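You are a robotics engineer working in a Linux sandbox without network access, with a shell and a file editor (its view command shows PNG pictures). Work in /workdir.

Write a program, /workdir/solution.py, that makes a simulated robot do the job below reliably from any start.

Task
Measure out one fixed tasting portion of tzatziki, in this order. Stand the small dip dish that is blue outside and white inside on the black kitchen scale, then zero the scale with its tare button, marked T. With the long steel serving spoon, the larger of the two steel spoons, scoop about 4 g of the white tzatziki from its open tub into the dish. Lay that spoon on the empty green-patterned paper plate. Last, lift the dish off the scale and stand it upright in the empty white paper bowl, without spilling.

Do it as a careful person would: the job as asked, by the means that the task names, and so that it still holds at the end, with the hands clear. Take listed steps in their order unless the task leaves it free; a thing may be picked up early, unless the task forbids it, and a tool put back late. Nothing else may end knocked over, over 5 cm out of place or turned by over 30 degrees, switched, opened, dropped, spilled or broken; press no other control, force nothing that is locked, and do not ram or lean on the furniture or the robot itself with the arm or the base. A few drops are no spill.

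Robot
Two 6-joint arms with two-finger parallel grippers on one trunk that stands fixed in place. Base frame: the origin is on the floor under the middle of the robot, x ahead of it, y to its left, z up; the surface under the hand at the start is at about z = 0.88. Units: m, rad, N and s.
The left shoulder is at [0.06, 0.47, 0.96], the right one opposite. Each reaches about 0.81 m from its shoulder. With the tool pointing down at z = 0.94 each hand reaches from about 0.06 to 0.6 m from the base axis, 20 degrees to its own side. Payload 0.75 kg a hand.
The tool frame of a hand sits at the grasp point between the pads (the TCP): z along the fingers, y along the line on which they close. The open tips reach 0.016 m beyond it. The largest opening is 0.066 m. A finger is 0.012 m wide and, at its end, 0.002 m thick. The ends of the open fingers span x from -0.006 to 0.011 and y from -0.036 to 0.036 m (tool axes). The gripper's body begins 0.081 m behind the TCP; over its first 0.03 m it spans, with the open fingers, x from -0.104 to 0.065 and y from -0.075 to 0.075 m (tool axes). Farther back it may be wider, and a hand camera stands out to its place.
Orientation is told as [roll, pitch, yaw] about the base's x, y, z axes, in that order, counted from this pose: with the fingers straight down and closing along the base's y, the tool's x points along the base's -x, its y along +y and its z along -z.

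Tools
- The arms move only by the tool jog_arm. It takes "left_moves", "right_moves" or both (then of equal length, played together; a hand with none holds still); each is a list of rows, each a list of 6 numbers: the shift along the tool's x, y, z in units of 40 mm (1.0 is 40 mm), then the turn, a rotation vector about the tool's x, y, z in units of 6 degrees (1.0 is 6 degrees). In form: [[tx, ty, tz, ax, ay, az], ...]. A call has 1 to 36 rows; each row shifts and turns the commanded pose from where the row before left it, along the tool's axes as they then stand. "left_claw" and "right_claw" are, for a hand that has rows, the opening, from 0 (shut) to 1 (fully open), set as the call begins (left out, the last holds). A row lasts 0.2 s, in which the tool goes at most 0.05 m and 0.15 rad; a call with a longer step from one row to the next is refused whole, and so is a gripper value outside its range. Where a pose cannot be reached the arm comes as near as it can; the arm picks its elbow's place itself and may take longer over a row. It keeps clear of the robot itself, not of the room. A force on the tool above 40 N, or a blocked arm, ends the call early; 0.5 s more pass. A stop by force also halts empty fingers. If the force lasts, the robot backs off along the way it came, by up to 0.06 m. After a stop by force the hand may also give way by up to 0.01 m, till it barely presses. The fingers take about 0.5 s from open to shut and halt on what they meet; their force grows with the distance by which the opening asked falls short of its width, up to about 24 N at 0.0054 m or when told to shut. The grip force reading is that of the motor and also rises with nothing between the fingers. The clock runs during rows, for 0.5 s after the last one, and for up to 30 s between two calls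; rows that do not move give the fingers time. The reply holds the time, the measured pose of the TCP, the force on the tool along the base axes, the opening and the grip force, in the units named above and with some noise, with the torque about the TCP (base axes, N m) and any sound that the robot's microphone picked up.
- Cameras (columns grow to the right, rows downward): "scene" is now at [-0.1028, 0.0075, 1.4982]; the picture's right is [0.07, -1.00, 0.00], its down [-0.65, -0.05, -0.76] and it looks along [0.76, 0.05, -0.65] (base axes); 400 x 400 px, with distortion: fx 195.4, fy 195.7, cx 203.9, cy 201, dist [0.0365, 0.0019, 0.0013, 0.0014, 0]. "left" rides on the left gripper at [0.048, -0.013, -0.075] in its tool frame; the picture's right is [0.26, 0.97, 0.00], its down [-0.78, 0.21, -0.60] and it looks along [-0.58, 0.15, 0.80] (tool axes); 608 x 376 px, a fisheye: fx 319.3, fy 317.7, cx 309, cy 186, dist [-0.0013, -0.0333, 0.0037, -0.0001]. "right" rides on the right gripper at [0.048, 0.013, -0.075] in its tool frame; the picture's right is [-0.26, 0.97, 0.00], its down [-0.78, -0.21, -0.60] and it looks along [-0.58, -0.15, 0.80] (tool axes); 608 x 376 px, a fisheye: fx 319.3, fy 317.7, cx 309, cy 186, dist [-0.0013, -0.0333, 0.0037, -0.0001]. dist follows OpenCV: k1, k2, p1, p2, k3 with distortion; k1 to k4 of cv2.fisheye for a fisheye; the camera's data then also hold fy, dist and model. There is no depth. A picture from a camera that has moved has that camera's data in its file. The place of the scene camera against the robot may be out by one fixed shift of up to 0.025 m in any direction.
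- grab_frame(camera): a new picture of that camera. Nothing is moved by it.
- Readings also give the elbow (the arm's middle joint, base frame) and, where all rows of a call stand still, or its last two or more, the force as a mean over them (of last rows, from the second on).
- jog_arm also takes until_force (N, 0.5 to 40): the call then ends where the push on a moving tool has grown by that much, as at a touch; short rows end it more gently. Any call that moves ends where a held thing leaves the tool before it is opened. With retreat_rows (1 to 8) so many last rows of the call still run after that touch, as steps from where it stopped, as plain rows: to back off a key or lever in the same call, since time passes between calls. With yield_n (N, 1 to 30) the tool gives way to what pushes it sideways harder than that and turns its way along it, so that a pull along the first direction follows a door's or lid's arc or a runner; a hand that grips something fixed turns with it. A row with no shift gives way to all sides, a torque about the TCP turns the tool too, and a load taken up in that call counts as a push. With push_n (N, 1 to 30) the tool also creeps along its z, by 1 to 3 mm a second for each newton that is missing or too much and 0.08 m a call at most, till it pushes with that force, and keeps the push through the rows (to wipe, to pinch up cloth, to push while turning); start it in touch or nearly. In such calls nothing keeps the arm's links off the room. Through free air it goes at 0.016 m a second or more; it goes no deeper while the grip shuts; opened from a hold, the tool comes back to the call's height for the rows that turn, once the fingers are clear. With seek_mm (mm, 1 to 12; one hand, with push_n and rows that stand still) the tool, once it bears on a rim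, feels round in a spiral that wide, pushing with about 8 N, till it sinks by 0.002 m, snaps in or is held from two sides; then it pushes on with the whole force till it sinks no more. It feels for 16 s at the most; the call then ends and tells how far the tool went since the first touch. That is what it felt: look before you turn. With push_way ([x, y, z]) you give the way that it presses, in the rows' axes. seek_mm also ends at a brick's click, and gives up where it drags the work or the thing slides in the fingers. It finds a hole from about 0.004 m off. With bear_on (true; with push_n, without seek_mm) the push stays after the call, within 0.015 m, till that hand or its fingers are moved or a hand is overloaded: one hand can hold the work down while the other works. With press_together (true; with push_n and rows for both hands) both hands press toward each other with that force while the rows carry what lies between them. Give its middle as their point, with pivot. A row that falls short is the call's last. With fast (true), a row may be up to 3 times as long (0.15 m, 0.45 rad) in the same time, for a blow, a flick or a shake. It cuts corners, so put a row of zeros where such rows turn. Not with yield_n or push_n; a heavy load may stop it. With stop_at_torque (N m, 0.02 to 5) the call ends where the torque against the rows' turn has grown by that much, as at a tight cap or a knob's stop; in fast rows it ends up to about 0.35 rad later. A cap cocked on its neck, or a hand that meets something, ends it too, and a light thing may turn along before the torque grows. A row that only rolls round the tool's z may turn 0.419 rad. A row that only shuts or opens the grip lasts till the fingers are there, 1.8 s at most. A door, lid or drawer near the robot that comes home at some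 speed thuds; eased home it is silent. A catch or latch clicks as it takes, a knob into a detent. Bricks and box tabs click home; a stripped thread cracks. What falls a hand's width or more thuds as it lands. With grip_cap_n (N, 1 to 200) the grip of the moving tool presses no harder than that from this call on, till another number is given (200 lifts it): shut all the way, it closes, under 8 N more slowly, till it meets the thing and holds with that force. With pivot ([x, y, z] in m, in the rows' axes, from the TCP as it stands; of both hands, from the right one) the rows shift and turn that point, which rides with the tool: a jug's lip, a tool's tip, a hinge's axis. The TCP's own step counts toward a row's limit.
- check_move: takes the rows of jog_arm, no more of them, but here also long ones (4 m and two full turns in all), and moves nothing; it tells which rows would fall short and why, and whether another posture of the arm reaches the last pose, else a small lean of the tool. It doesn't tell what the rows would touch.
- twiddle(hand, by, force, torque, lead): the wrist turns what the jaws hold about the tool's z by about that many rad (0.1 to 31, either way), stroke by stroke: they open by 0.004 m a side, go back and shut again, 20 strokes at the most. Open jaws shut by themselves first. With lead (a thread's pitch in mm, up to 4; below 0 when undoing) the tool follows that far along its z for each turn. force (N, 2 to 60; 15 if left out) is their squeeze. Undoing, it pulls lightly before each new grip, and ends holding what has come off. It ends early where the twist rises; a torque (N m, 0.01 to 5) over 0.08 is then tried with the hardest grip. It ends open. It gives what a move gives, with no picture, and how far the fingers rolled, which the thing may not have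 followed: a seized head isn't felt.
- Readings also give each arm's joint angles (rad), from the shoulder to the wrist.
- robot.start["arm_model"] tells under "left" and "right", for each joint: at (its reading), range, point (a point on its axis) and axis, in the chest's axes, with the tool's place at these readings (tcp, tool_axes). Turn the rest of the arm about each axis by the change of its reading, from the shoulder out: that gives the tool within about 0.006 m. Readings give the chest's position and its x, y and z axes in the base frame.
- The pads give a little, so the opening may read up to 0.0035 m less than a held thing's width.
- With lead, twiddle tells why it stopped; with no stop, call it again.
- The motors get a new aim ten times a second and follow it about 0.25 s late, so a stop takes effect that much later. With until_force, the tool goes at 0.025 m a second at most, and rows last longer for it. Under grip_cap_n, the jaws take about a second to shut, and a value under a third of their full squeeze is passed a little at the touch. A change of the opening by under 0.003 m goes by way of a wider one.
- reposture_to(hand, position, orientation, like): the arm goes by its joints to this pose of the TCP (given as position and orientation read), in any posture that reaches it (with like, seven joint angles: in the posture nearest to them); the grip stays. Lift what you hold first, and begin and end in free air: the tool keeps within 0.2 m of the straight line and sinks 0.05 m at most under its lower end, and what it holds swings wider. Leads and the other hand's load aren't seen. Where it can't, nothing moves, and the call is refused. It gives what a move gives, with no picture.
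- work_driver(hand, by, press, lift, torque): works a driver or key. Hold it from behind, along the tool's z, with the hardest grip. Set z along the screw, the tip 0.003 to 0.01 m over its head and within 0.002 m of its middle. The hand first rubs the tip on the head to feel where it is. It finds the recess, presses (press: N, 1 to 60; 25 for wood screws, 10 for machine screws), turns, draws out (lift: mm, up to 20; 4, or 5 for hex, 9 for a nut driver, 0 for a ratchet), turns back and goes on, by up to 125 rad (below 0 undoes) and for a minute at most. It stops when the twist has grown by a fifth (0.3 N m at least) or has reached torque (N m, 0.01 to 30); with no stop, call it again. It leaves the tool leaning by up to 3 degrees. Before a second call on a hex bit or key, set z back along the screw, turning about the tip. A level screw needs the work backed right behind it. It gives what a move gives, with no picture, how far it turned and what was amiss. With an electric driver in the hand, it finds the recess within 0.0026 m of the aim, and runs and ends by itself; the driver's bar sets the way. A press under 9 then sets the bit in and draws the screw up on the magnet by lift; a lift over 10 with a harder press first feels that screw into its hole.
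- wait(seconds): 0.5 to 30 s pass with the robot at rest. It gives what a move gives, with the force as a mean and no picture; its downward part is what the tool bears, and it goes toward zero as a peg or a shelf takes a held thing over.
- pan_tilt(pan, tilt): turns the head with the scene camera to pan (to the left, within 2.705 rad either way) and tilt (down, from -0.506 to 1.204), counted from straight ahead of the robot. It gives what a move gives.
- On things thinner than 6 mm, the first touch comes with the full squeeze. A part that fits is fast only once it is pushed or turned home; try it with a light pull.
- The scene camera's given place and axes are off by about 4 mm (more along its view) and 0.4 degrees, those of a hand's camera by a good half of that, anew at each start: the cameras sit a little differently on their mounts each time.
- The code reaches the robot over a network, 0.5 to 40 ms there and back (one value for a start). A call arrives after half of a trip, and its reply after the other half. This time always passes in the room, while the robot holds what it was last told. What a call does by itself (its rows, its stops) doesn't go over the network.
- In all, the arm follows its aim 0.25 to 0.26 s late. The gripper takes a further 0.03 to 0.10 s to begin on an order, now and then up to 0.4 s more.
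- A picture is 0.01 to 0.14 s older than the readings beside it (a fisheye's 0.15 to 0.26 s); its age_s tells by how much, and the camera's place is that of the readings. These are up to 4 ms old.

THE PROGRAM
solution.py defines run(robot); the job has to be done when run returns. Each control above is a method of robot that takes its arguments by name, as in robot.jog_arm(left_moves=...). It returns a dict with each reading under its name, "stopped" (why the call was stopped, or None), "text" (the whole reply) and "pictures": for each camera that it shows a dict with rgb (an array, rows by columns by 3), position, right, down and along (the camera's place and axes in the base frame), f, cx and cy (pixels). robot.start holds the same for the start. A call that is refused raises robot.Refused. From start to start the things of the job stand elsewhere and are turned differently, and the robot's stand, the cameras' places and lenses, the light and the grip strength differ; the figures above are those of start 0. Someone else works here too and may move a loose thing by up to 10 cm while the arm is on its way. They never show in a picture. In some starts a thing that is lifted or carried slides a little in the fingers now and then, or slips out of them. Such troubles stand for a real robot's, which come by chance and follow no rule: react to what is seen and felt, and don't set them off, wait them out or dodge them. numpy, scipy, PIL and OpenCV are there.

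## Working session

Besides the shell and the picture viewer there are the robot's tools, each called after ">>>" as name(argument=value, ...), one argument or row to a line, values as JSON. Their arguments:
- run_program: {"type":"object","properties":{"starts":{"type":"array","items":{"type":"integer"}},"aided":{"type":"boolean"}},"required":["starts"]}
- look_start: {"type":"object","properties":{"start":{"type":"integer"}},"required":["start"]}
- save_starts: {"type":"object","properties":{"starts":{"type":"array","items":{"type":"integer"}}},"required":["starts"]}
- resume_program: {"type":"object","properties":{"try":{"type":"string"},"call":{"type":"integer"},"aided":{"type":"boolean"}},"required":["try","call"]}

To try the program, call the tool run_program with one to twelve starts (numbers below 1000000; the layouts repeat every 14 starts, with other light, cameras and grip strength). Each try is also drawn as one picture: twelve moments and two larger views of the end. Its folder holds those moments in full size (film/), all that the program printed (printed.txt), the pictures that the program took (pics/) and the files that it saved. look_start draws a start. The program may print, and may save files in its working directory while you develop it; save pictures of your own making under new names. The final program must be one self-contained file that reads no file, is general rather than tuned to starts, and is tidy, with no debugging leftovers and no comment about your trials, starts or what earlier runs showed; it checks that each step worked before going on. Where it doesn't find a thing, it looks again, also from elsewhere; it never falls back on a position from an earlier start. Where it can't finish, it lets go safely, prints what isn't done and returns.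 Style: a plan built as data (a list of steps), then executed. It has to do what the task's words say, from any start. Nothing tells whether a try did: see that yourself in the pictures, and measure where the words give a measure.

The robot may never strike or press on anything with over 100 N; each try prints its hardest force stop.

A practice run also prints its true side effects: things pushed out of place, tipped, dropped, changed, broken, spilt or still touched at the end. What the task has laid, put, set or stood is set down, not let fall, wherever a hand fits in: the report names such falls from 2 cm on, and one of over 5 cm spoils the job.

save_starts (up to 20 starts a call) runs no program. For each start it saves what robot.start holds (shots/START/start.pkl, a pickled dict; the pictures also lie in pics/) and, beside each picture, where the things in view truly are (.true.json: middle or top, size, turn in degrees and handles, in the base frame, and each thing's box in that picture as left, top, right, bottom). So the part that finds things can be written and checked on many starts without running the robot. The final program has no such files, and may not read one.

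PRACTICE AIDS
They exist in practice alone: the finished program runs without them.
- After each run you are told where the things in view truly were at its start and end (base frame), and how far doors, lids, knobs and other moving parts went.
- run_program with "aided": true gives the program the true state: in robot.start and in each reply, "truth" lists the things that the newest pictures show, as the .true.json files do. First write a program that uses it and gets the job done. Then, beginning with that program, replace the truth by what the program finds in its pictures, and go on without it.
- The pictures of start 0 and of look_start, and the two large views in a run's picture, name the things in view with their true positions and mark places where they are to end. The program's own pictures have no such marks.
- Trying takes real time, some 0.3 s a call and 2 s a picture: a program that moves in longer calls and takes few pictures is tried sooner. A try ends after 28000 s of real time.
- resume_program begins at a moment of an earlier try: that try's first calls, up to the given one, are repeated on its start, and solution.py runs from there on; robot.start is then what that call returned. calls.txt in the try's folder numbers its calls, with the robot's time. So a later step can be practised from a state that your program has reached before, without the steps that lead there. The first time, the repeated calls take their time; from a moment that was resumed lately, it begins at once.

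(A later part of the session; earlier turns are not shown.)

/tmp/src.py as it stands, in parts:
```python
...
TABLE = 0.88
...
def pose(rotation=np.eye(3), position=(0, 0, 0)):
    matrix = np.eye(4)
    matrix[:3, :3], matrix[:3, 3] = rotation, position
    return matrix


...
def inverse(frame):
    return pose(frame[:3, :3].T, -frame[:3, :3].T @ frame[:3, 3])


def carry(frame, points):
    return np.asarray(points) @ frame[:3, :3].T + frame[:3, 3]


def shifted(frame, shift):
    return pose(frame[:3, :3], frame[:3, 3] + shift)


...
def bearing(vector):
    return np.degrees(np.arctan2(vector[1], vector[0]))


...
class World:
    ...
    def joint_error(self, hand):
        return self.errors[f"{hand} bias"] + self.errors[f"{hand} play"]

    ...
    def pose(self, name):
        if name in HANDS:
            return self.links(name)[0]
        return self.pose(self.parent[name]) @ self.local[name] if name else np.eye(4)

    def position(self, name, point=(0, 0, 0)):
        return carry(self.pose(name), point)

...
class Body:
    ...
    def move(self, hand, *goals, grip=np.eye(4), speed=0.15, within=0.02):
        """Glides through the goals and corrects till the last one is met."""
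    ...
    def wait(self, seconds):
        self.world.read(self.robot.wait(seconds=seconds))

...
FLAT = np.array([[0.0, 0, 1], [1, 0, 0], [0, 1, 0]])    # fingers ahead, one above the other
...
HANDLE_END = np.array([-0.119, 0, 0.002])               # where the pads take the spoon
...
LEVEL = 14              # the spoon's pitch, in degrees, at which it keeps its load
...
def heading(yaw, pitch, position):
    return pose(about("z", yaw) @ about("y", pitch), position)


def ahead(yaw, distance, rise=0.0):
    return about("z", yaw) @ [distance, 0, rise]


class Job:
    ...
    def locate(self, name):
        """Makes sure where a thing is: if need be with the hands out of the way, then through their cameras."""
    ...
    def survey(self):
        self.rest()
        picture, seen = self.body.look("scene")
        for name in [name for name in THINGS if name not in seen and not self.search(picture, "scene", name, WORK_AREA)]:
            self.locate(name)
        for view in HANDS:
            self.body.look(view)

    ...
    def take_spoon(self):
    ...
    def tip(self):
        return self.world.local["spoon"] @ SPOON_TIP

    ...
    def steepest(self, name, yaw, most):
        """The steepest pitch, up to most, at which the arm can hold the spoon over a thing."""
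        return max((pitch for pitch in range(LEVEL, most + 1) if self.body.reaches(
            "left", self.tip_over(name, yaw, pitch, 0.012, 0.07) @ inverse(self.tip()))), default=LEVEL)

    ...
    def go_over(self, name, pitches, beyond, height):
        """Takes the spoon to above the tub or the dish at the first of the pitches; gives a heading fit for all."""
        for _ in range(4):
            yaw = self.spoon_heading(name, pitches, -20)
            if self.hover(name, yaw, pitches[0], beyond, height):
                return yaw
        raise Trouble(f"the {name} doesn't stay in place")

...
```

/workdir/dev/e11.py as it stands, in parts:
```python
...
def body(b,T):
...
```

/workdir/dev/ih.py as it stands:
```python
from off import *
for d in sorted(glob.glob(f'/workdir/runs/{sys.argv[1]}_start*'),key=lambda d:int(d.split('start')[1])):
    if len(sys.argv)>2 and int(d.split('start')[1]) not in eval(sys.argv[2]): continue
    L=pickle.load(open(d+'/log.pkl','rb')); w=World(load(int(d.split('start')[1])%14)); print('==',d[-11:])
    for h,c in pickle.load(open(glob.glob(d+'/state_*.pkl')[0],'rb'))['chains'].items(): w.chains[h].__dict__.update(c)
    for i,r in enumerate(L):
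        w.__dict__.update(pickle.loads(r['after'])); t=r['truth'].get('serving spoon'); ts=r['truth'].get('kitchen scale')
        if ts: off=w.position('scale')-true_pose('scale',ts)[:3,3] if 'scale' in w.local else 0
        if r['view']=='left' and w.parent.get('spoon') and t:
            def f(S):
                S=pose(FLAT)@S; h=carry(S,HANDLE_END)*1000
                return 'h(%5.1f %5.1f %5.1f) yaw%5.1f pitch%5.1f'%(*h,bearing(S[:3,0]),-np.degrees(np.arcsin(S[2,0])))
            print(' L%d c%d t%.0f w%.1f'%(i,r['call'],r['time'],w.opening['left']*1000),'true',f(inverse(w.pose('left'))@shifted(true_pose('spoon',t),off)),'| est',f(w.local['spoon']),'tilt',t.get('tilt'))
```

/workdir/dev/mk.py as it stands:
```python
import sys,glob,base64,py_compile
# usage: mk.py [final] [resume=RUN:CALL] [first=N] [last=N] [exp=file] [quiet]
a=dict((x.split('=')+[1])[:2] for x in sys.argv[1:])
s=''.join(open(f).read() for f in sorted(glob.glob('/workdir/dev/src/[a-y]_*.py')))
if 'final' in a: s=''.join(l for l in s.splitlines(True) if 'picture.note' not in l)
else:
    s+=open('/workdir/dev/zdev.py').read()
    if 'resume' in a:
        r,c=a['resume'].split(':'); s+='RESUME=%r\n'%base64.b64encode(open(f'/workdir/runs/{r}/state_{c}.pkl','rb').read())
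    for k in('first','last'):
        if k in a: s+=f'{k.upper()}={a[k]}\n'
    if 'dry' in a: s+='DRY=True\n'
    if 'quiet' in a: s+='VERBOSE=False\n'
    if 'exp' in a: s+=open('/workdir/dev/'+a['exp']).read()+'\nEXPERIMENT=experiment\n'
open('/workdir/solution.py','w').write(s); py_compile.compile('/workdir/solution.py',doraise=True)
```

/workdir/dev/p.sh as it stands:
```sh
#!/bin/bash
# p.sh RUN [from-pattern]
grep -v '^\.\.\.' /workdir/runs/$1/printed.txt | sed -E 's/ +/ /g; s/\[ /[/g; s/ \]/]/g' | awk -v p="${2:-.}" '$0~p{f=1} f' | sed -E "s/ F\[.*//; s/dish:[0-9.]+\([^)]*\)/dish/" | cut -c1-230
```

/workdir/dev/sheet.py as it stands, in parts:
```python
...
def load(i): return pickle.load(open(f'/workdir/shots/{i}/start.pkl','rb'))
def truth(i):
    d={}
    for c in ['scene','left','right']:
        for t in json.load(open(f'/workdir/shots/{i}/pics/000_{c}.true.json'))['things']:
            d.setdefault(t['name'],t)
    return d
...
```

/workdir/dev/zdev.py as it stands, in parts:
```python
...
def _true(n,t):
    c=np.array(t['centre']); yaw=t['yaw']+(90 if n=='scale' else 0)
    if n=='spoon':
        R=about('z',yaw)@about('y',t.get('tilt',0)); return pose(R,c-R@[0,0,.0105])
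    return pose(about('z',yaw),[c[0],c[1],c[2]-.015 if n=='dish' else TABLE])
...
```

```bash
cd /workdir/dev && cat zdev.py; cat off.py v.py pp.py; python3 ih.py 047 "[12,13,14]" | cut -c1-150
```

```text
# ======== dev wrapper
import time as _time, pickle, base64
_T0=_time.time()
import base64, traceback, sys
np.set_printoptions(precision=1,suppress=True,linewidth=200)
_NAMES={'plate':'paper plate','bowl':'paper bowl','tub':'tzatziki tub','dish':'dip dish','scale':'kitchen scale','spoon':'serving spoon'}
LOG=[]; SEEN={}
def _true(n,t):
    c=np.array(t['centre']); yaw=t['yaw']+(90 if n=='scale' else 0)
    if n=='spoon':
        R=about('z',yaw)@about('y',t.get('tilt',0)); return pose(R,c-R@[0,0,.0105])
    return pose(about('z',yaw),[c[0],c[1],c[2]-.015 if n=='dish' else TABLE])
class Spy:
    def __init__(s,robot,calls=0): s.robot=robot; s.start=robot.start; s.Refused=robot.Refused; s.calls=calls; s.truth={}; s.time=robot.start.get('time',0); s.last=robot.start
    def __getattr__(s,name):
        def f(**k):
            r=getattr(s.robot,name)(**k); s.calls+=1
            if 'time' in r: s.time=r['time']; s.last=r
            if name=='grab_frame':
                s.truth={t['name']:t for t in r.get('truth') or []}
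                for n in('paper plate','paper bowl','tzatziki tub','kitchen scale','dip dish','serving spoon'):
                    if n in s.truth:
                        c=np.array(s.truth[n]['centre']); o=SEEN.get(n); SEEN[n]=c
                        if o is not None and np.abs(o-c).max()>.004 and max(o[2],c[2])<{'dip dish':.9,'serving spoon':.895}.get(n,1): print('  !!MOVED',n,o*1000,(c-o)*1000,s.truth[n].get('yaw'))
            if r.get('stopped'): print('  STOPPED',s.calls,r['stopped'])
            return r
        return f
def _state(w): return pickle.dumps({k:v for k,v in w.__dict__.items() if k!='chains'})
_look=Body.look
def look(self,view,names=THINGS):
    before=_state(self.world); pic,seen=_look(self,view,names); w=self.world; spy=self.robot; out=[]
    for n in names:
        if n not in w.local: continue
        v=pic.in_view(n,w.relative(n,view+' camera')[0])
        if n not in seen and v<.3: continue
        s=f'{n}:{seen[n].support:.2f}' if n in seen else f'[{n} {v:.1f}]'
        t=spy.truth.get(_NAMES[n]); ts=spy.truth.get('kitchen scale') or getattr(self,'_ts',None); self._ts=ts
        if t and ts and n in('dish','spoon') :
            off=(w.position('scale')-_true('scale',ts)[:3,3]); T=_true(n,t)
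            if n=='spoon':
                e=twist_between(T@SPOON_TIP,w.pose(n)@SPOON_TIP); s+=f'(tip{(e[3:]-off)*1000} yaw{np.degrees(e[2]):.1f} pitch{-np.degrees(np.arcsin(w.pose(n)[2,0])):.1f}/{t.get("tilt",0)})'
            else: s+=f'({(w.position(n)-T[:3,3]-off)*1000} tilt{np.degrees(np.arccos(min(1,w.pose(n)[2,2]))):.0f}/{t.get("tilt",0)})'
        out.append(s)
    print(f'  L{len(LOG)} c{spy.calls} t{spy.time:.0f} {view}',' '.join(out))
    LOG.append(dict(view=view,data=dict(pic.data),before=before,after=_state(w),truth=spy.truth,seen=list(seen),call=spy.calls,time=spy.time))
    return pic,seen
Body.look=look
_move=Body.move
def move(self,hand,*goals,grip=np.eye(4),**k):
    c=self.robot.calls; _move(self,hand,*goals,grip=grip,**k); m=twist_between(goals[-1],self.world.pose(hand)@grip); r=self.robot.last
    if VERBOSE: print(f'    m c{self.robot.calls} {hand} n{self.robot.calls-c} to{goals[-1][:3,3]*1000} miss{m[3:]*1000}{np.degrees(m[:3])} w{self.world.opening[hand]*1000:.1f} F{r[hand+"_wrist_force"]}')
Body.move=move
_play=Body.play
def play(self,hand,rows,**k):
    aim=self.aim[hand]
    try:
        _play(self,hand,rows,**k)
        if LAGS: print('      lag',self.robot.calls,hand,twist_between(aim,self.world.chains[hand].forward(self.world.joints[hand])[0])*[57,57,57,1e3,1e3,1e3],np.degrees(self.lag[hand]),'F',self.robot.last[hand+'_wrist_force'],[t for t in self.robot.last['text'].split('\n') if ':' not in t[:22]][:3])
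    except Trouble:
        w=self.world; print('  FELL aim',aim[:3,3]*1000,'miss',twist_between(aim,w.chains[hand].forward(w.joints[hand])[0])*[57,57,57,1e3,1e3,1e3],'q',np.degrees(w.joints[hand]),'aimed',(lambda q:q is not None and np.degrees(q))(w.chains[hand].solve(aim,w.joints[hand])),self.robot.last['text'][:400].replace('\n',' | ')); raise
Body.play=play
_ns=World.notice_slide
def ns(self,picture,name,camera):
    c=self.covariance.trace(); _ns(self,picture,name,camera)
    if self.covariance.trace()>c: print('  SLIDE',name,camera)
World.notice_slide=ns
_search=World.search
def search(self,picture,view,name,*a):
    old=self.position(name) if name in self.local else np.zeros(3); r=_search(self,picture,view,name,*a)
    print('  SEARCH',view,name,r and (self.position(name)*1000,(self.position(name)-old)*1000 if old.any() else ''))
    if LOG: LOG[-1]['after']=_state(self); LOG[-1]['seen']+=[name] if r else []
    return r
World.search=search
_rd=read_display
def read_display(p,f):
    p.note=None; r=_rd(p,f); LOG[-1]['display']=p.note; print('  display',r,p.note and '(%d %.2f, %d %.2f)'%p.note[1:]); return r
def checkpoint(job,tag):
    b=job.body; st=dict(tag=tag,calls=b.robot.calls,world=_state(job.world),chains={h:c.__dict__ for h,c in job.world.chains.items()},
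        body={k:v for k,v in b.__dict__.items() if k not in('robot','world')},job={k:v for k,v in job.__dict__.items() if k not in('body','world')})
    pickle.dump(st,open(f'state_{b.robot.calls}.pkl','wb')); print('## checkpoint',tag,'call',b.robot.calls,'t',b.robot.time,'real %.0f'%(_time.time()-_T0))
def restore(robot,st):
    job=Job.__new__(Job); b=Body.__new__(Body); w=World.__new__(World)
    w.__dict__.update(pickle.loads(st['world'])); w.chains={}
    for h,d in st['chains'].items(): w.chains[h]=Chain.__new__(Chain); w.chains[h].__dict__.update(d)
    b.__dict__.update(st['body']); b.world=w; b.robot=Spy(robot,st['calls']); job.__dict__.update(st['job']); job.body=b; job.world=w
    return job
def _wrap(name):
    f=getattr(Job,name)
    def g(job,*a,**k):
        checkpoint(job,name); return f(job,*a,**k)
    setattr(Job,name,g); return f,g
_sub=dict(_wrap(n) for n in ['survey','move_dish','tare','measure_out','take_spoon','draw_spoon_to','scoop','drain','pour','empty_spoon','lay_spoon','set_spoon_down','set_dish_down'] if hasattr(Job,n))
PLAN=[(p[0],_sub.get(p[1],p[1]),*p[2:]) for p in PLAN]
def dry_measure(job,wanted):
    checkpoint(job,'measure'); job.take_spoon(); job.locate('tub'); job.watch_display()
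    yaw=job.go_over("tub",(28,LEVEL),.034,.08); job.move_tip(job.tip_over("tub",yaw,28,.034,.056),speed=.03,within=.004); job.look_at_spoon()
    job.move_tip(job.tip_over("tub",yaw,23,.03,.08),speed=.03)
    yaw=job.go_over("dish",(LEVEL,38),.012,.072); st=job.steepest('dish',yaw,48); print('  DISH yaw',yaw,'steepest',st)
    for p in (26,st):
        lo,hi=(job.tip_over("dish",yaw,p-b,.012,.068) for b in (7,0)); job.move_tip(lo,speed=.05); job.move_tip(hi,hi,hi,lo,speed=.11); job.glance()
    job.move_tip(job.tip_over("dish",yaw,LEVEL,.02,.08)); job.spoon_laden=True; job.weigh()
DRY=False; LAGS=False
_run=run; VERBOSE=True; RESUME=None; FIRST=0; LAST=99; EXPERIMENT=None
def run(robot):
    global PLAN,Job
    full=PLAN; real=Job
    try:
        if DRY: PLAN=[(p[0],dry_measure,4) if 'scoop' in p[0] else p for p in PLAN]
        PLAN=PLAN[FIRST:LAST]
        if RESUME:
            job=restore(robot,pickle.loads(base64.b64decode(RESUME)))
            if EXPERIMENT: return EXPERIMENT(job)
            init=Job.__init__; Job.__init__=lambda s,r: s.__dict__.update(job.__dict__)
            _run(job.body.robot)
        elif EXPERIMENT: EXPERIMENT(Job(Spy(robot)))
        else: _run(Spy(robot))
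    except Exception: traceback.print_exc(file=sys.stdout)
    finally:
        PLAN=full; pickle.dump(LOG,open('log.pkl','wb')); print('END real %.0f'%(_time.time()-_T0)); print('.'*1900)
import sys,pickle,time,glob
sys.path.insert(0,'/workdir/dev')
src=''.join(open(f).read() for f in sorted(glob.glob('/workdir/dev/src/[a-y]_*.py')))
exec(compile(src,'SRC','exec'))
open('/tmp/src.py','w').write(src)
from sheet import load,truth
from fit import sheet
np.set_printoptions(precision=2,suppress=True,linewidth=200)
NAMES={'plate':'paper plate','bowl':'paper bowl','tub':'tzatziki tub','dish':'dip dish','scale':'kitchen scale','spoon':'serving spoon'}
def true_pose(n,t):
    c=np.array(t['centre']); yaw=t['yaw']+(90 if n=='scale' else 0)
    if n=='spoon' and t.get('tilt'):
        R=about('z',yaw)@about('y',t['tilt']); return pose(R,c-R@[0,0,.0105])
    z=t['foot_top_z'][0]+.001 if 'foot_top_z' in t and n=='dish' and c[2]>.9 else TABLE
    if n=='dish': z=c[2]-.015
    return pose(about('z',yaw),[c[0],c[1],z])
def draw(w,pic,view,found={},z=1,names=None):
    im=cv2.resize(pic.data['rgb'],None,fx=z,fy=z,interpolation=cv2.INTER_CUBIC)
    m=cv2.resize(pic.free,None,fx=z,fy=z,interpolation=cv2.INTER_NEAREST)
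    im[m==0]=(im[m==0]*.8+np.array([0,0,30])).astype(np.uint8)
    for n in names or THINGS:
        if n not in w.local: continue
        f=w.relative(n,view+' camera')[0]
        for u in pic.pixels(carry(f,outline(n,f)[0])):
            if np.abs(u).max()<3000: cv2.circle(im,tuple(int(round((v+.5)*z-.5)) for v in u),1,(0,255,0) if n in found else (255,0,0),-1)
    return im
from off import *
L=pickle.load(open(f'/workdir/runs/{sys.argv[1]}/log.pkl','rb')); w=World(load(int(sys.argv[1].split('start')[1])%14))
st=sorted(glob.glob(f'/workdir/runs/{sys.argv[1]}/state_*.pkl'))
if st:
    for h,d in pickle.load(open(st[0],'rb'))['chains'].items(): w.chains[h].__dict__.update(d)
def get(i,k='after'):
    r=L[i]; w.__dict__.update(pickle.loads(r[k])); return r,w.picture(r['data'],r['view'])
if __name__=='__main__':
    ims=[]
    for i in eval(sys.argv[2]):
        if i>=len(L): break
        r,pic=get(i); names=['none'] if 'raw' in sys.argv else None
        if 'raw' in sys.argv: pic.free[:]=1
        if r['view']=='scene':
            c=pic.pixels(carry(inverse(w.pose('scene camera')),[.42,.05,.9])); x,y=np.clip((c*2.5-[304,188]).astype(int),0,[392,624]); im=draw(w,pic,'scene',r['seen'],2.5,names)[y:y+376,x:x+608].copy()
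        else: im=draw(w,pic,r['view'],r['seen'],1,names)
        cv2.putText(im,f"{i} {r['view']}",(5,20),0,.6,(255,255,0),2); ims.append(im)
    sheet(ims,3 if len(ims)>4 else 2,'a.png')
from off import *
# pp.py RUNPREFIX : crops round the dish of all display looks after the first pour
rows=[]
for d in sorted(glob.glob(f'/workdir/runs/{sys.argv[1]}_start*'),key=lambda d:int(d.split('start')[1])):
    if len(sys.argv)>2 and int(d.split('start')[1]) not in eval(sys.argv[2]): continue
    L=pickle.load(open(d+'/log.pkl','rb')); w=World(load(int(d.split('start')[1])%14)); ims=[]
    for h,c in pickle.load(open(glob.glob(d+'/state_*.pkl')[0],'rb'))['chains'].items(): w.chains[h].__dict__.update(c)
    for i,r in enumerate(L):
        if r.get('display'):
            w.__dict__.update(pickle.loads(r['after'])); pic=Picture(r['data']); c=pic.pixels(carry(w.relative('dish','right camera')[0],[0,0,.038])).astype(int)
            im=cv2.resize(r['data']['rgb'][c[1]-45:c[1]+45,c[0]-45:c[0]+55][::-1,::-1],None,fx=2,fy=2,interpolation=cv2.INTER_CUBIC).copy()
            cv2.putText(im,f"{d.split('start')[1]}:{r['display'][1]}",(3,16),0,.55,(255,255,0),2); ims.append(im)
    ims=ims[-6:]; rows.append(np.hstack([0*ims[0]]*(6-len(ims))+ims))
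cv2.imwrite('/workdir/view/a.png',np.vstack(rows)[:,:,::-1])
== 047_start12
 L21 c59 t72 w1.8 true h(  0.7   2.8   0.8) yaw -0.6 pitch  4.0 | est h( -1.0   4.0   0.3) yaw -1.2 pitch  4.1 tilt 13
 L24 c64 t78 w1.8 true h(  0.5   3.2   0.2) yaw -1.2 pitch  4.0 | est h( -1.8   3.7   0.7) yaw -1.0 pitch  4.8 tilt 28
 L26 c68 t81 w1.8 true h( -0.7   3.4   2.2) yaw -1.2 pitch  5.1 | est h(  0.9   3.4   1.3) yaw -1.0 pitch  4.7 tilt 28
 L28 c77 t96 w1.9 true h(  1.9   6.3   1.8) yaw -4.5 pitch  4.6 | est h(  1.2   3.6   4.3) yaw -3.6 pitch  5.7 tilt 14
 L50 c124 t142 w1.7 true h(  1.1  13.4   1.9) yaw -8.5 pitch  4.9 | est h(  5.5   5.7   7.5) yaw -0.3 pitch -2.0 tilt 13
 L53 c129 t146 w1.8 true h( -0.5  14.7   2.0) yaw -8.4 pitch  2.2 | est h(  0.4  11.3  14.0) yaw  0.7 pitch -4.7 tilt 18
 L56 c139 t168 w1.0 true h(  3.6  21.6   2.6) yaw-13.1 pitch  6.1 | est h( -1.6  11.1  14.1) yaw  0.6 pitch -5.4 tilt 32
== 047_start13
 L21 c60 t80 w2.1 true h(  5.0   9.5   1.1) yaw -1.4 pitch  2.8 | est h(  0.5   3.5  -1.7) yaw  0.8 pitch  0.5 tilt 12
 L24 c65 t86 w2.1 true h(  4.5  11.5   0.3) yaw -4.7 pitch  5.0 | est h(  1.0   5.8   1.9) yaw -3.2 pitch  6.0 tilt 32
 L26 c69 t89 w2.1 true h(  4.0  11.9   2.1) yaw -5.2 pitch  5.3 | est h(  1.6   6.6   2.0) yaw -3.3 pitch  5.8 tilt 27
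 L28 c78 t104 w2.1 true h(  3.4  11.7   0.4) yaw -7.1 pitch  5.3 | est h( -1.7   8.8   1.2) yaw -3.7 pitch  5.6 tilt 13
 L40 c104 t131 w2.1 true h(  5.8  18.4   0.7) yaw -9.5 pitch  4.9 | est h(  3.9  13.6  -0.5) yaw -8.3 pitch  4.9 tilt 13
 L43 c111 t137 w2.1 true h(  4.4  17.1   1.8) yaw -8.7 pitch  5.0 | est h(  2.5  19.8  -6.3) yaw-10.0 pitch  4.3 tilt 14
== 047_start14
 L31 c97 t142 w1.8 true h(  1.5   3.7   1.2) yaw -0.8 pitch  3.1 | est h( -0.2   2.9   2.2) yaw -0.6 pitch  4.4 tilt 12
 L34 c103 t150 w1.8 true h(  2.2   4.2   1.8) yaw -1.2 pitch  4.7 | est h( -0.9   2.4   1.9) yaw -0.5 pitch  5.2 tilt 28
 L36 c108 t155 w1.8 true h(  1.9   2.9   0.4) yaw -0.6 pitch  4.2 | est h( -1.1   2.7   1.6) yaw -1.0 pitch  5.0 tilt 27
 L38 c117 t169 w1.8 true h(  2.1   1.6   2.2) yaw -0.2 pitch  4.9 | est h(  0.2   2.8   1.7) yaw -0.3 pitch  5.2 tilt 14
 L78 c200 t245 w1.8 true h(  2.7  15.8   1.6) yaw -1.0 pitch  4.4 | est h(  1.9  12.2  -0.2) yaw -0.5 pitch  4.2 tilt 13
 L81 c208 t251 w1.8 true h(  1.9  15.4   2.8) yaw -1.2 pitch  4.7 | est h(  1.0  10.6   3.6) yaw  0.1 pitch  5.5 tilt 14
```

```bash
cd /workdir/dev && python3 v.py 047_start12 "[21,28,50,56]" && ./p.sh 047_start12 "checkpoint pour" | grep -v "^ display" | cut -c1-170 | head -70
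```

```text
## checkpoint pour call 74 t 90.4 real 303
 m c75 left n1 to[552.6 135.3 995.] miss[-0.6 4.4 -0.5][0. -0.1 0.5] w1.8
 m c76 left n1 to[512.7 -102.8 995.] miss[-0. 0.7 -3.2][0.4 -0.1 0.1] w1.9
 SLIDE spoon left camera
 L28 c77 t96 left dish scale:0.79 spoon:0.75(tip[-0.2 2.1 -2.4] yaw1.4 pitch15.1/14)
 L29 c78 t96 right plate:0.73 tub:0.84 dish scale:0.77 spoon:0.92(tip[3.4 2. -3.] yaw1.4 pitch15.2/14)
 m c80 left n2 to[512.6 -103.2 952.] miss[1.4 2.6 -0.3][0. 0. 0.4] w1.9
 m c81 left n1 to[512.6 -103.2 948.] miss[0.2 -0.1 1.2][-0. -0.2 0.1] w1.9
 L30 c82 t101 right scale:0.70
 m c83 left n1 to[512.6 -103.2 948.] miss[-1.6 -1.9 -3.9][0.3 -0. -0.5] w1.9
 L31 c84 t102 right scale:0.72
 m c85 left n1 to[512.5 -103.2 948.] miss[1.6 0.7 3.6][-0.1 0.1 0.1] w1.8
 L32 c86 t104 right scale:0.69
 m c87 left n1 to[512.5 -103.2 948.] miss[-0.9 1.4 1.5][-0.5 -0. 0.3] w1.9
 L33 c88 t106 right scale:0.73
 m c89 left n1 to[512.3 -103.4 948.] miss[-0.4 -0.9 -1.1][0.3 0.2 -0.2] w1.9
 L34 c90 t108 right scale:0.75
 m c91 left n1 to[512.3 -103.4 948.] miss[1.1 -0.7 0.4][0. -0.3 -0.] w1.9
 L35 c92 t110 right scale:0.72
 m c93 left n1 to[512.2 -103.4 948.] miss[0.5 0.5 -2.1][-0.2 0.3 0.1] w1.9
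 L36 c94 t112 right scale:0.75
 m c95 left n1 to[512.2 -103.4 948.] miss[-0.4 0.9 0.5][0.1 -0.4 0.] w1.9
 L37 c96 t113 right scale:0.74
 m c97 left n1 to[512.2 -103.5 948.] miss[0.4 -0.6 2.1][-0.1 0. -0.] w1.8
 L38 c98 t115 right scale:0.75
 m c99 left n1 to[512.2 -103.5 948.] miss[-1.4 0.9 -1.3][-0. 0.1 0.1] w1.9
 L39 c100 t117 right scale:0.73
 m c101 left n1 to[512.2 -103.4 948.] miss[-1.3 -0.4 -0.4][0.3 0. -0.2] w1.8
 L40 c102 t119 right scale:0.74
 m c103 left n1 to[512.2 -103.4 948.] miss[-0.5 0.8 -0.3][0.1 -0.1 0.] w1.9
 L41 c104 t120 right scale:0.73
 m c105 left n1 to[512. -103.6 948.] miss[0.6 -3.2 -0.4][-0.3 0.3 0.] w1.8
 L42 c106 t122 right scale:0.73
 m c107 left n1 to[512. -103.6 948.] miss[-0. 3.2 -7.5][1.3 -0.3 -0.1] w1.8
 L43 c108 t124 right scale:0.74
 m c109 left n1 to[511.9 -103.8 948.] miss[-1.4 -0.6 8.9][-1.4 0.1 0.1] w1.9
 L44 c110 t126 right scale:0.70
 m c111 left n1 to[511.9 -103.8 948.] miss[0.3 1.3 -2.9][0.4 0.1 0.1] w1.9
 L45 c112 t128 right scale:0.75
 m c113 left n1 to[511.8 -103.9 948.] miss[2.7 -3.1 3.1][-0.4 -0.1 -0.3] w1.9
 L46 c114 t129 right scale:0.75
 m c115 left n1 to[511.8 -103.9 948.] miss[-2.5 0.5 -2.9][0.1 -0. 0.1] w1.9
 L47 c116 t131 right scale:0.79
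 m c117 left n1 to[511.7 -104. 948.] miss[0.4 -0.2 2.2][-0.1 0.1 0.] w1.9
 L48 c118 t133 right scale:0.79
 m c119 left n1 to[511.7 -104. 948.] miss[0.1 -0. -0.1][0.2 -0.3 0.] w1.9
 L49 c120 t135 right scale:0.79
 m c121 left n1 to[519.3 -106.8 960.] miss[1.5 0.3 -0.][-0. 0.4 0.1] w1.7
 m c122 left n1 to[520.8 -106.5 995.] miss[1. 2.3 -7.][0.6 -0.2 -0.] w1.7
 m c123 left n1 to[551.4 135.1 995.] miss[-1. -2.4 8.8][-1. -0.2 -0.1] w1.7
 SLIDE spoon left camera
 L50 c124 t142 left tub:0.98 spoon:0.73(tip[14.5 26.2 35.3] yaw8.2 pitch6.0/13)
 L51 c125 t142 right plate:0.88 tub:0.95 dish scale:0.90 spoon:0.58(tip[12.1 25.7 33.7] yaw7.9 pitch5.7/13)
 m c126 left n1 to[551.1 135.6 965.] miss[0.1 1.1 0.1][-0.2 -0. 0.2] w1.7
 L52 c128 t146 right scale:0.79
SERIES 24 0 0.75 25.0:0/0 25.8:0/0 26.5:0/0 27.2:0/0 28.0:0/0 28.8:0/0 29.5:0/0 30.2:0/3 30.2:3/3 31.0:3/7 final 6
## checkpoint empty_spoon call 128 t 146.2 real 668
 SLIDE spoon left camera
 L53 c129 t146 left tub:0.82 spoon:0.62(tip[18.3 33.2 41.] yaw8.8 pitch11.1/18)
 L54 c130 t146 right [plate 0.3] tub:0.86 dish scale:0.80 [spoon 0.7](tip[18.9 33.1 41.] yaw8.7 pitch11.1/18)
 m c132 left n2 to[550.3 134.4 965.] miss[-0.2 -1.9 -2.9][0.3 0.3 -0.2] w2.4
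 m c133 left n1 to[528.6 138.2 952.] miss[-3. -7.9 0.][-0.6 0.2 -1.] w1.7
 m c134 left n1 to[528.6 138.2 952.] miss[-0.3 -0.1 -0.4][0.1 -0.2 0.1] w1.3
 m c135 left n1 to[550.3 134.4 970.] miss[1. 0.1 4.8][-0.3 -0.2 0.3] w1.2
## checkpoint lay_spoon call 135 t 160.9 real 749
 !!MOVED tzatziki tub [525. 141. 914.] [-18. -7. 0.] -108.0
 L55 c136 t161 scene plate:0.99 bowl:1.00 [tub 1.0] dish scale:0.85 [spoon 1.0](tip[16.9 13.6 51.1] yaw5.3 pitch13.8/23)
## checkpoint take_spoon call 136 t 160.9 real 751
 m c137 left n1 to[551.3 134.5 995.] miss[0.2 0.2 -0.2][-0.1 -0.2 -0.] w1.2
 m c138 left n1 to[464.6 450. 995.] miss[-0.9 -2.2 -2.2][-0.5 0.3 -0.5] w1.0
```

View /workdir/view/a.png

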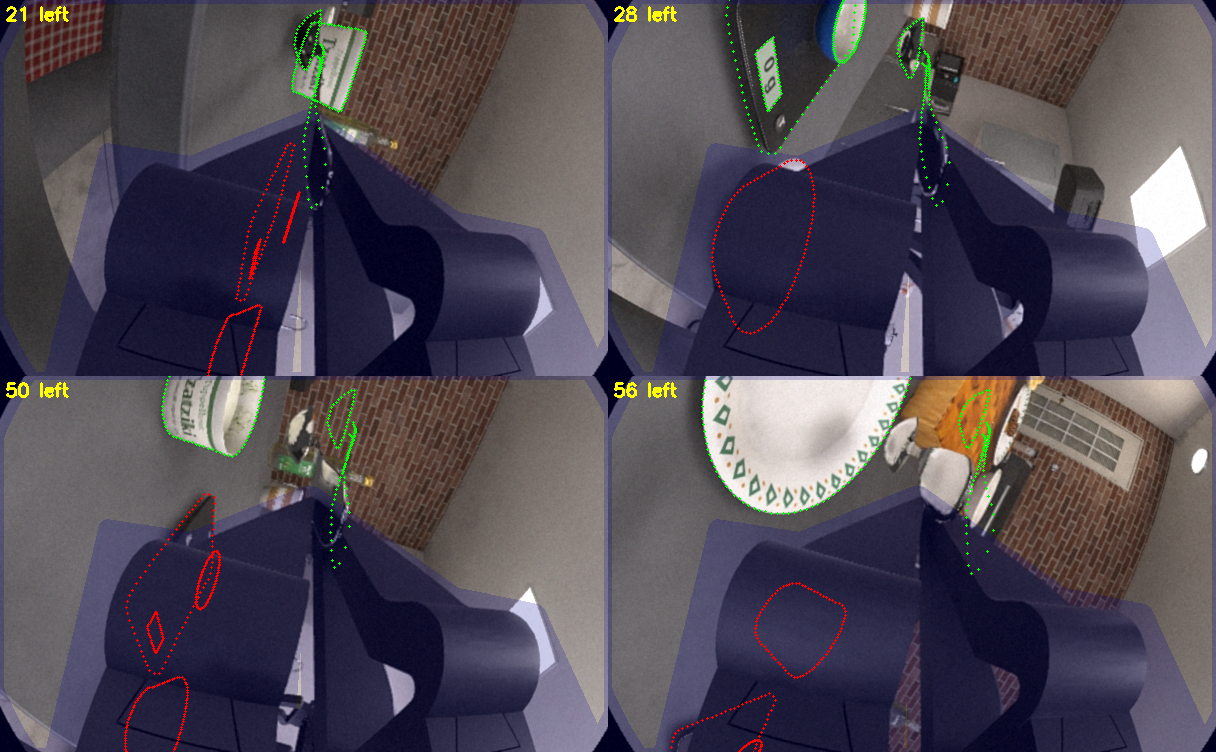

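```bash
cd /workdir/dev && python3 - <<'E'
import pickle
L=pickle.load(open('/workdir/runs/047_start12/log.pkl','rb'))
for i in (21,50,56): print(L[i]['truth'].get('serving spoon'))
E
python3 ih.py 047 | awk '/^==/{print; next} {print $1,$2,$3,$4,$6,$7,$8,$9,$10,$11,$12,$13}' | cut -c1-75 | sed -n '1,200p' | grep -A12 -E "start(1[05-8]|11)" | head -60;  python3 ih.py 039 | awk '/^==/{print; next} {print $1,$2,$3,$4,$6,$7,$8,$9,$10,$11,$12,$13}' | cut -c1-75; cat x_grip.py | head -30
```

```text
{'name': 'serving spoon', 'centre': [0.314, 0.185, 0.913], 'size': [0.268, 0.057, 0.021], 'yaw': 0.0, 'tilt': 13, 'foot_top_z': [0.871, 0.955], 'handles': [[0.277, 0.185, 0.922]]}
{'name': 'serving spoon', 'centre': [0.414, 0.157, 1.027], 'size': [0.268, 0.057, 0.021], 'yaw': -16.0, 'tilt': 13, 'foot_top_z': [0.987, 1.068], 'handles': [[0.379, 0.167, 1.035]]}
{'name': 'serving spoon', 'centre': [0.358, 0.353, 1.007], 'size': [0.268, 0.057, 0.021], 'yaw': 18.0, 'tilt': 32, 'foot_top_z': [0.926, 1.088], 'handles': [[0.328, 0.343, 1.026]]}
== 047_start15
L21 c64 t79 w1.7 h( -0.7 2.4 1.1) yaw -0.2 pitch 3.2
L24 c69 t85 w1.7 h( -0.3 1.9 2.3) yaw -0.5 pitch 4.5
L26 c74 t89 w1.7 h( -0.3 1.5 0.2) yaw 0.1 pitch 4.4
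L28 c83 t103 w2.0 h( 2.7 2.5 0.5) yaw -0.6 pitch 4.3
L40 c110 t132 w1.7 h( 0.4 2.9 0.4) yaw -0.6 pitch 4.1
L43 c115 t135 w1.7 h( 0.0 2.0 0.1) yaw -0.2 pitch 3.9
L46 c124 t157 w1.7 h( -1.7 8.7 -0.6) yaw -1.5 pitch 4.2
== 047_start16
L21 c60 t78 w1.7 h( -2.2 1.5 0.8) yaw -0.2 pitch 2.9
L24 c65 t84 w1.9 h( -0.5 1.8 1.9) yaw 0.1 pitch 5.6
L26 c70 t88 w1.9 h( -2.0 2.4 1.7) yaw 0.0 pitch 5.6
L28 c79 t103 w1.9 h( 0.3 1.9 2.1) yaw -0.2 pitch 5.8
L40 c109 t136 w1.9 h( -1.8 3.0 2.2) yaw 0.1 pitch 5.3
L45 c118 t142 w1.7 h( -2.8 3.9 2.3) yaw 0.0 pitch 5.5
L48 c127 t163 w1.9 h( -2.4 3.9 2.7) yaw 0.7 pitch 5.6
== 047_start17
L25 c75 t99 w1.8 h( -2.9 -3.6 2.2) yaw 0.4 pitch 4.2
L28 c81 t108 w1.8 h( -1.3 -3.3 0.2) yaw 0.9 pitch 4.1
L30 c85 t111 w1.8 h( -2.1 -4.2 0.5) yaw 1.0 pitch 4.2
L32 c94 t125 w1.8 h( 1.0 -4.1 1.2) yaw 1.0 pitch 4.4
L56 c144 t171 w1.8 h( -2.1 -3.6 3.0) yaw -0.5 pitch 5.3
L59 c149 t174 w1.8 h( -2.9 -1.8 3.2) yaw -1.2 pitch 5.1
L62 c158 t195 w1.8 h( -6.4 6.3 -1.3) yaw -1.6 pitch 4.0
== 047_start18
L31 c101 t148 w1.9 h( 4.1 5.8 1.1) yaw -0.2 pitch 2.1
L34 c107 t158 w1.9 h( 7.4 4.6 1.8) yaw -0.5 pitch 1.5
L36 c113 t163 w1.9 h( 6.2 5.0 2.0) yaw -0.5 pitch 1.8
L38 c122 t178 w1.9 h( 7.8 6.7 -0.3) yaw -1.5 pitch 1.5
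L58 c165 t219 w1.9 h( 7.5 10.7 2.5) yaw -2.4 pitch 2.2
L61 c170 t222 w1.9 h( 7.2 9.5 0.9) yaw -2.0 pitch 1.6
== /039_start4
L29 c81 t98 w1.9 h( 5.1 4.1 2.5) yaw -0.5 pitch 2.0
L33 c87 t104 w1.9 h( 6.0 3.8 1.8) yaw -0.6 pitch 2.1
L35 c92 t108 w1.9 h( 6.1 3.8 3.2) yaw -0.4 pitch 2.2
L37 c101 t123 w1.9 h( 6.6 3.1 2.6) yaw 0.1 pitch 2.6
L45 c121 t148 w1.9 h( 5.9 5.0 2.4) yaw 0.6 pitch 2.3
L48 c127 t152 w1.9 h( 5.9 4.8 2.2) yaw 0.3 pitch 2.3
L51 c137 t176 w1.8 h( 7.9 12.3 2.9) yaw -0.5 pitch 1.5
== /039_start5
L26 c75 t101 w1.8 h( 0.6 3.9 2.2) yaw -0.2 pitch 2.9
L30 c81 t107 w1.8 h( 1.7 3.5 0.5) yaw -0.6 pitch 3.7
L32 c85 t111 w1.8 h( 0.5 4.2 0.2) yaw -0.8 pitch 3.8
L34 c94 t126 w1.9 h( 3.1 0.7 0.0) yaw -0.5 pitch 4.3
L39 c109 t144 w1.8 h( 1.9 4.9 0.5) yaw -1.0 pitch 4.4
L42 c114 t148 w1.9 h( 0.9 5.8 3.4) yaw -1.0 pitch 4.9
L45 c123 t168 w1.8 h( 4.2 12.2 2.1) yaw -3.0 pitch 3.8
== /039_start6
L27 c72 t92 w2.0 h( -0.2 3.9 1.1) yaw -0.4 pitch 3.1
L31 c78 t99 w2.0 h( 1.8 3.6 -0.3) yaw -0.4 pitch 4.0
L33 c82 t102 w2.0 h( 0.6 4.2 0.2) yaw -0.3 pitch 3.9
L35 c91 t117 w2.0 h( 3.3 1.0 1.3) yaw 0.0 pitch 4.2
L43 c109 t140 w2.0 h( 1.4 3.7 0.8) yaw 1.2 pitch 4.3
L46 c115 t144 w2.0 h( 1.6 4.1 0.1) yaw 0.7 pitch 4.5
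L49 c124 t165 w2.0 h( -0.6 7.2 0.8) yaw 1.4 pitch 4.2
== /039_start7
L23 c67 t85 w2.0 h( -0.1 3.7 1.8) yaw -0.6 pitch 3.1
L27 c73 t91 w2.0 h( 0.9 3.2 2.8) yaw -0.8 pitch 4.9
L29 c78 t95 w2.0 h( -0.8 2.6 1.8) yaw -0.3 pitch 4.5
L31 c87 t110 w2.0 h( 1.3 1.7 2.5) yaw -0.2 pitch 5.3
L40 c108 t136 w2.0 h( 0.2 4.2 1.7) yaw -0.0 pitch 4.8
L43 c113 t139 w2.0 h( 0.2 3.8 1.4) yaw 0.0 pitch 4.6
L46 c122 t160 w2.0 h( 1.4 6.0 3.0) yaw -0.5 pitch 5.1
== 039_start10
L21 c72 t89 w1.7 h( 2.6 6.6 2.2) yaw -1.0 pitch 2.8
L25 c78 t95 w1.7 h( 3.8 6.6 0.4) yaw -1.6 pitch 3.5
L27 c82 t99 w1.7 h( 2.6 7.6 2.5) yaw -1.8 pitch 4.1
L29 c91 t113 w2.0 h( 1.9 6.1 1.8) yaw -1.6 pitch 4.1
L36 c109 t135 w2.0 h( 3.0 8.7 1.9) yaw -1.7 pitch 4.3
L39 c119 t151 w2.0 h( 3.4 7.2 0.9) yaw -2.8 pitch 3.9
L43 c133 t169 w2.0 h( 2.4 10.8 1.8) yaw -3.6 pitch 4.4
L46 c139 t173 w2.0 h( 1.8 10.6 3.3) yaw -4.1 pitch 4.6
L49 c149 t195 w2.0 h( 4.4 12.7 2.3) yaw -6.3 pitch 4.2
== 039_start11
L21 c63 t80 w1.9 h( 5.7 3.9 1.3) yaw -1.1 pitch 1.3
L25 c69 t86 w1.9 h( 8.4 3.2 1.4) yaw -1.4 pitch 1.9
L27 c73 t90 w1.9 h( 6.7 2.2 1.2) yaw -0.7 pitch 1.2
L29 c82 t104 w1.9 h( 8.6 2.5 1.2) yaw -0.9 pitch 2.2
L36 c99 t126 w1.9 h( 8.6 5.5 0.6) yaw -0.9 pitch 1.4
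L39 c104 t130 w1.9 h( 7.8 4.4 3.6) yaw -0.5 pitch 2.6
L42 c114 t153 w1.9 h( 11.1 4.3 2.4) yaw -0.7 pitch 1.3
def T_(job,cam='scene'):
    r=job.body.robot.grab_frame(camera=cam); T={x['name']:x for x in r['truth']}; d=T.get('dip dish')
    return 'w%.1f'%(job.world.opening['right']*1000), d and (d['centre'],d.get('tilt'),d['yaw'])
def experiment(job):
    global DISH_PINCH,VERBOSE
    VERBOSE=False; HELD_WIDTH['dish']=(.0007,.02)
    w,b=job.world,job.body
    for lean,x,z in((17,-.04,.029),(17,-.041,.035),(17,-.038,.024),(28,-.0405,.029),(36,-.041,.029)):
        DISH_PINCH=pose(about("y", -lean) @ about("z", 90) @ DOWN, (x, 0, z))
        job.locate('dish'); job.take_dish(); print('GRIP',lean,z,T_(job,'right'))
        p=job.lifted_from['dish']; job.move_held_dish(shifted(p,.05*UP),.05,.004); print('   level',T_(job,'right'))
        for sp in(.1,.24):
            b.move('right',*[shifted(p,d) for d in([0,0,.07],[0,0,.045],[.02,0,.05],[-.02,0,.05],[0,.02,.05],[0,-.02,.05],[0,0,.05])],grip=w.local['dish'],speed=sp); print('   shaken',sp,T_(job,'right'))
        job.set_dish_down(p)
```

```bash
cd /workdir/dev && python3 - <<'E'
import pickle
T={}
for n in range(20):
    s=pickle.load(open(f'/workdir/shots/{n}/start.pkl','rb')); T[n]=[round(x,4) for x in s['pictures']['scene']['position']]
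open('sn.py','w').write('_ST=%r\ndef start_no(job):\n    p=np.array(job.body.robot.start["pictures"]["scene"]["position"]); return min(_ST,key=lambda n:np.abs(p-_ST[n]).max())\n'%T)
print(T)
E
cat > x2_body.py <<'E'
def experiment(job):
    global VERBOSE,PAD,HANDLE_END
    VERBOSE=False; w,b=job.world,job.body; n=start_no(job)
    y,x={12:(3,-119),14:(3,-119),1:(-3,-119),2:(-3,-119),3:(0,-119),5:(3,-108),6:(-2,-108),7:(-7,-119)}[n]
    PAD=pose(position=(y/1000,0,0)); HANDLE_END=np.array([x/1000,0,.002])
    job.spoon_overhangs=lambda e: job.world.position("spoon",(-.119,0,0))[0]<e-.012
    job.survey(); job.take_spoon(); job.locate('tub')
    yaw=job.go_over("tub",(LEVEL,52),.025,.1); st=job.steepest("tub",yaw,62)
    home=w.pose('left'); err=w.joint_error('left').copy(); tip=job.tip(); tub=w.position('tub'); ims=[]
    off=w.position('scale')-_true('scale',b._ts)[:3,3]
    def at(p,h=.1,s=0): return heading(yaw,p,[*(tub+ahead(yaw,.01)+ahead(yaw+90,s))[:2],TABLE+h])
    def go(*g,speed=.06): b.move('left',*g,grip=tip,speed=speed,within=.05)
    def M(tag):
        b.move('left',home,speed=.06,within=.05)
        r=b.robot.grab_frame(camera='left'); t=b.robot.truth.get('serving spoon'); ims.append(r['pictures']['left']['rgb'][:230,240:400])
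        S=pose(FLAT)@inverse(w.pose('left'))@shifted(_true('spoon',t),off)
        print('M',n,y,x,tag,'t%.0f'%b.robot.time,'w%.1f f%.1f'%(w.opening['left']*1000,r['left_finger_force']),'h',carry(S,HANDLE_END)*1000,'yaw %.1f pitch %.1f'%(bearing(S[:3,0]),-np.degrees(np.arcsin(S[2,0]))))
        cv2.imwrite('strip.png',np.hstack(ims)[:,:,::-1])
    M('start'); b.wait(15); M('wait')
    go(at(st)); b.wait(10); M('steep still %d'%st)
    go(at(st)); go(*[at(st-5),at(st),at(st),at(st)]*4,speed=.1); M('steep rock')
    go(at(28))
    for i in range(8): go(at(30),at(30),at(30),at(23),speed=.11)
    M('pulses')
    go(*[at(LEVEL,s=.03),at(LEVEL,s=-.03)]*4,speed=.1); M('sideways')
    go(at(st)); go(*[at(st-5),at(st),at(st),at(st)]*4,speed=.1); M('steep rock')
    go(at(28))
    for i in range(8): go(at(30),at(30),at(30),at(23),speed=.11)
    M('pulses')
E
cat sn.py x2_body.py > x2.py; python3 mk.py exp=x2.py quiet
```

```text
{0: [np.float64(-0.1028), np.float64(0.0075), np.float64(1.4982)], 1: [np.float64(-0.1194), np.float64(0.0147), np.float64(1.4759)], 2: [np.float64(-0.1114), np.float64(-0.0005), np.float64(1.4842)], 3: [np.float64(-0.1234), np.float64(0.012), np.float64(1.4714)], 4: [np.float64(-0.1279), np.float64(0.0151), np.float64(1.4676)], 5: [np.float64(-0.1098), np.float64(0.0055), np.float64(1.4867)], 6: [np.float64(-0.1147), np.float64(0.003), np.float64(1.48)], 7: [np.float64(-0.1065), np.float64(0.0025), np.float64(1.4916)], 8: [np.float64(-0.127), np.float64(0.0054), np.float64(1.4672)], 9: [np.float64(-0.1122), np.float64(0.0094), np.float64(1.484)], 10: [np.float64(-0.0994), np.float64(0.01), np.float64(1.5054)], 11: [np.float64(-0.1088), np.float64(-0.0034), np.float64(1.488)], 12: [np.float64(-0.1192), np.float64(0.0161), np.float64(1.4764)], 13: [np.float64(-0.1223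), np.float64(0.0033), np.float64(1.4716)], 14: [np.float64(-0.1138), np.float64(0.0042), np.float64(1.4813)], 15: [np.float64(-0.1172), np.float64(0.0155), np.float64(1.4786)], 16: [np.float64(-0.1127), np.float64(0.0031), np.float64(1.4827)], 17: [np.float64(-0.118), np.float64(0.0105), np.float64(1.4769)], 18: [np.float64(-0.1096), np.float64(0.0175), np.float64(1.489)], 19: [np.float64(-0.1108), np.float64(0.0073), np.float64(1.4855)]}
```

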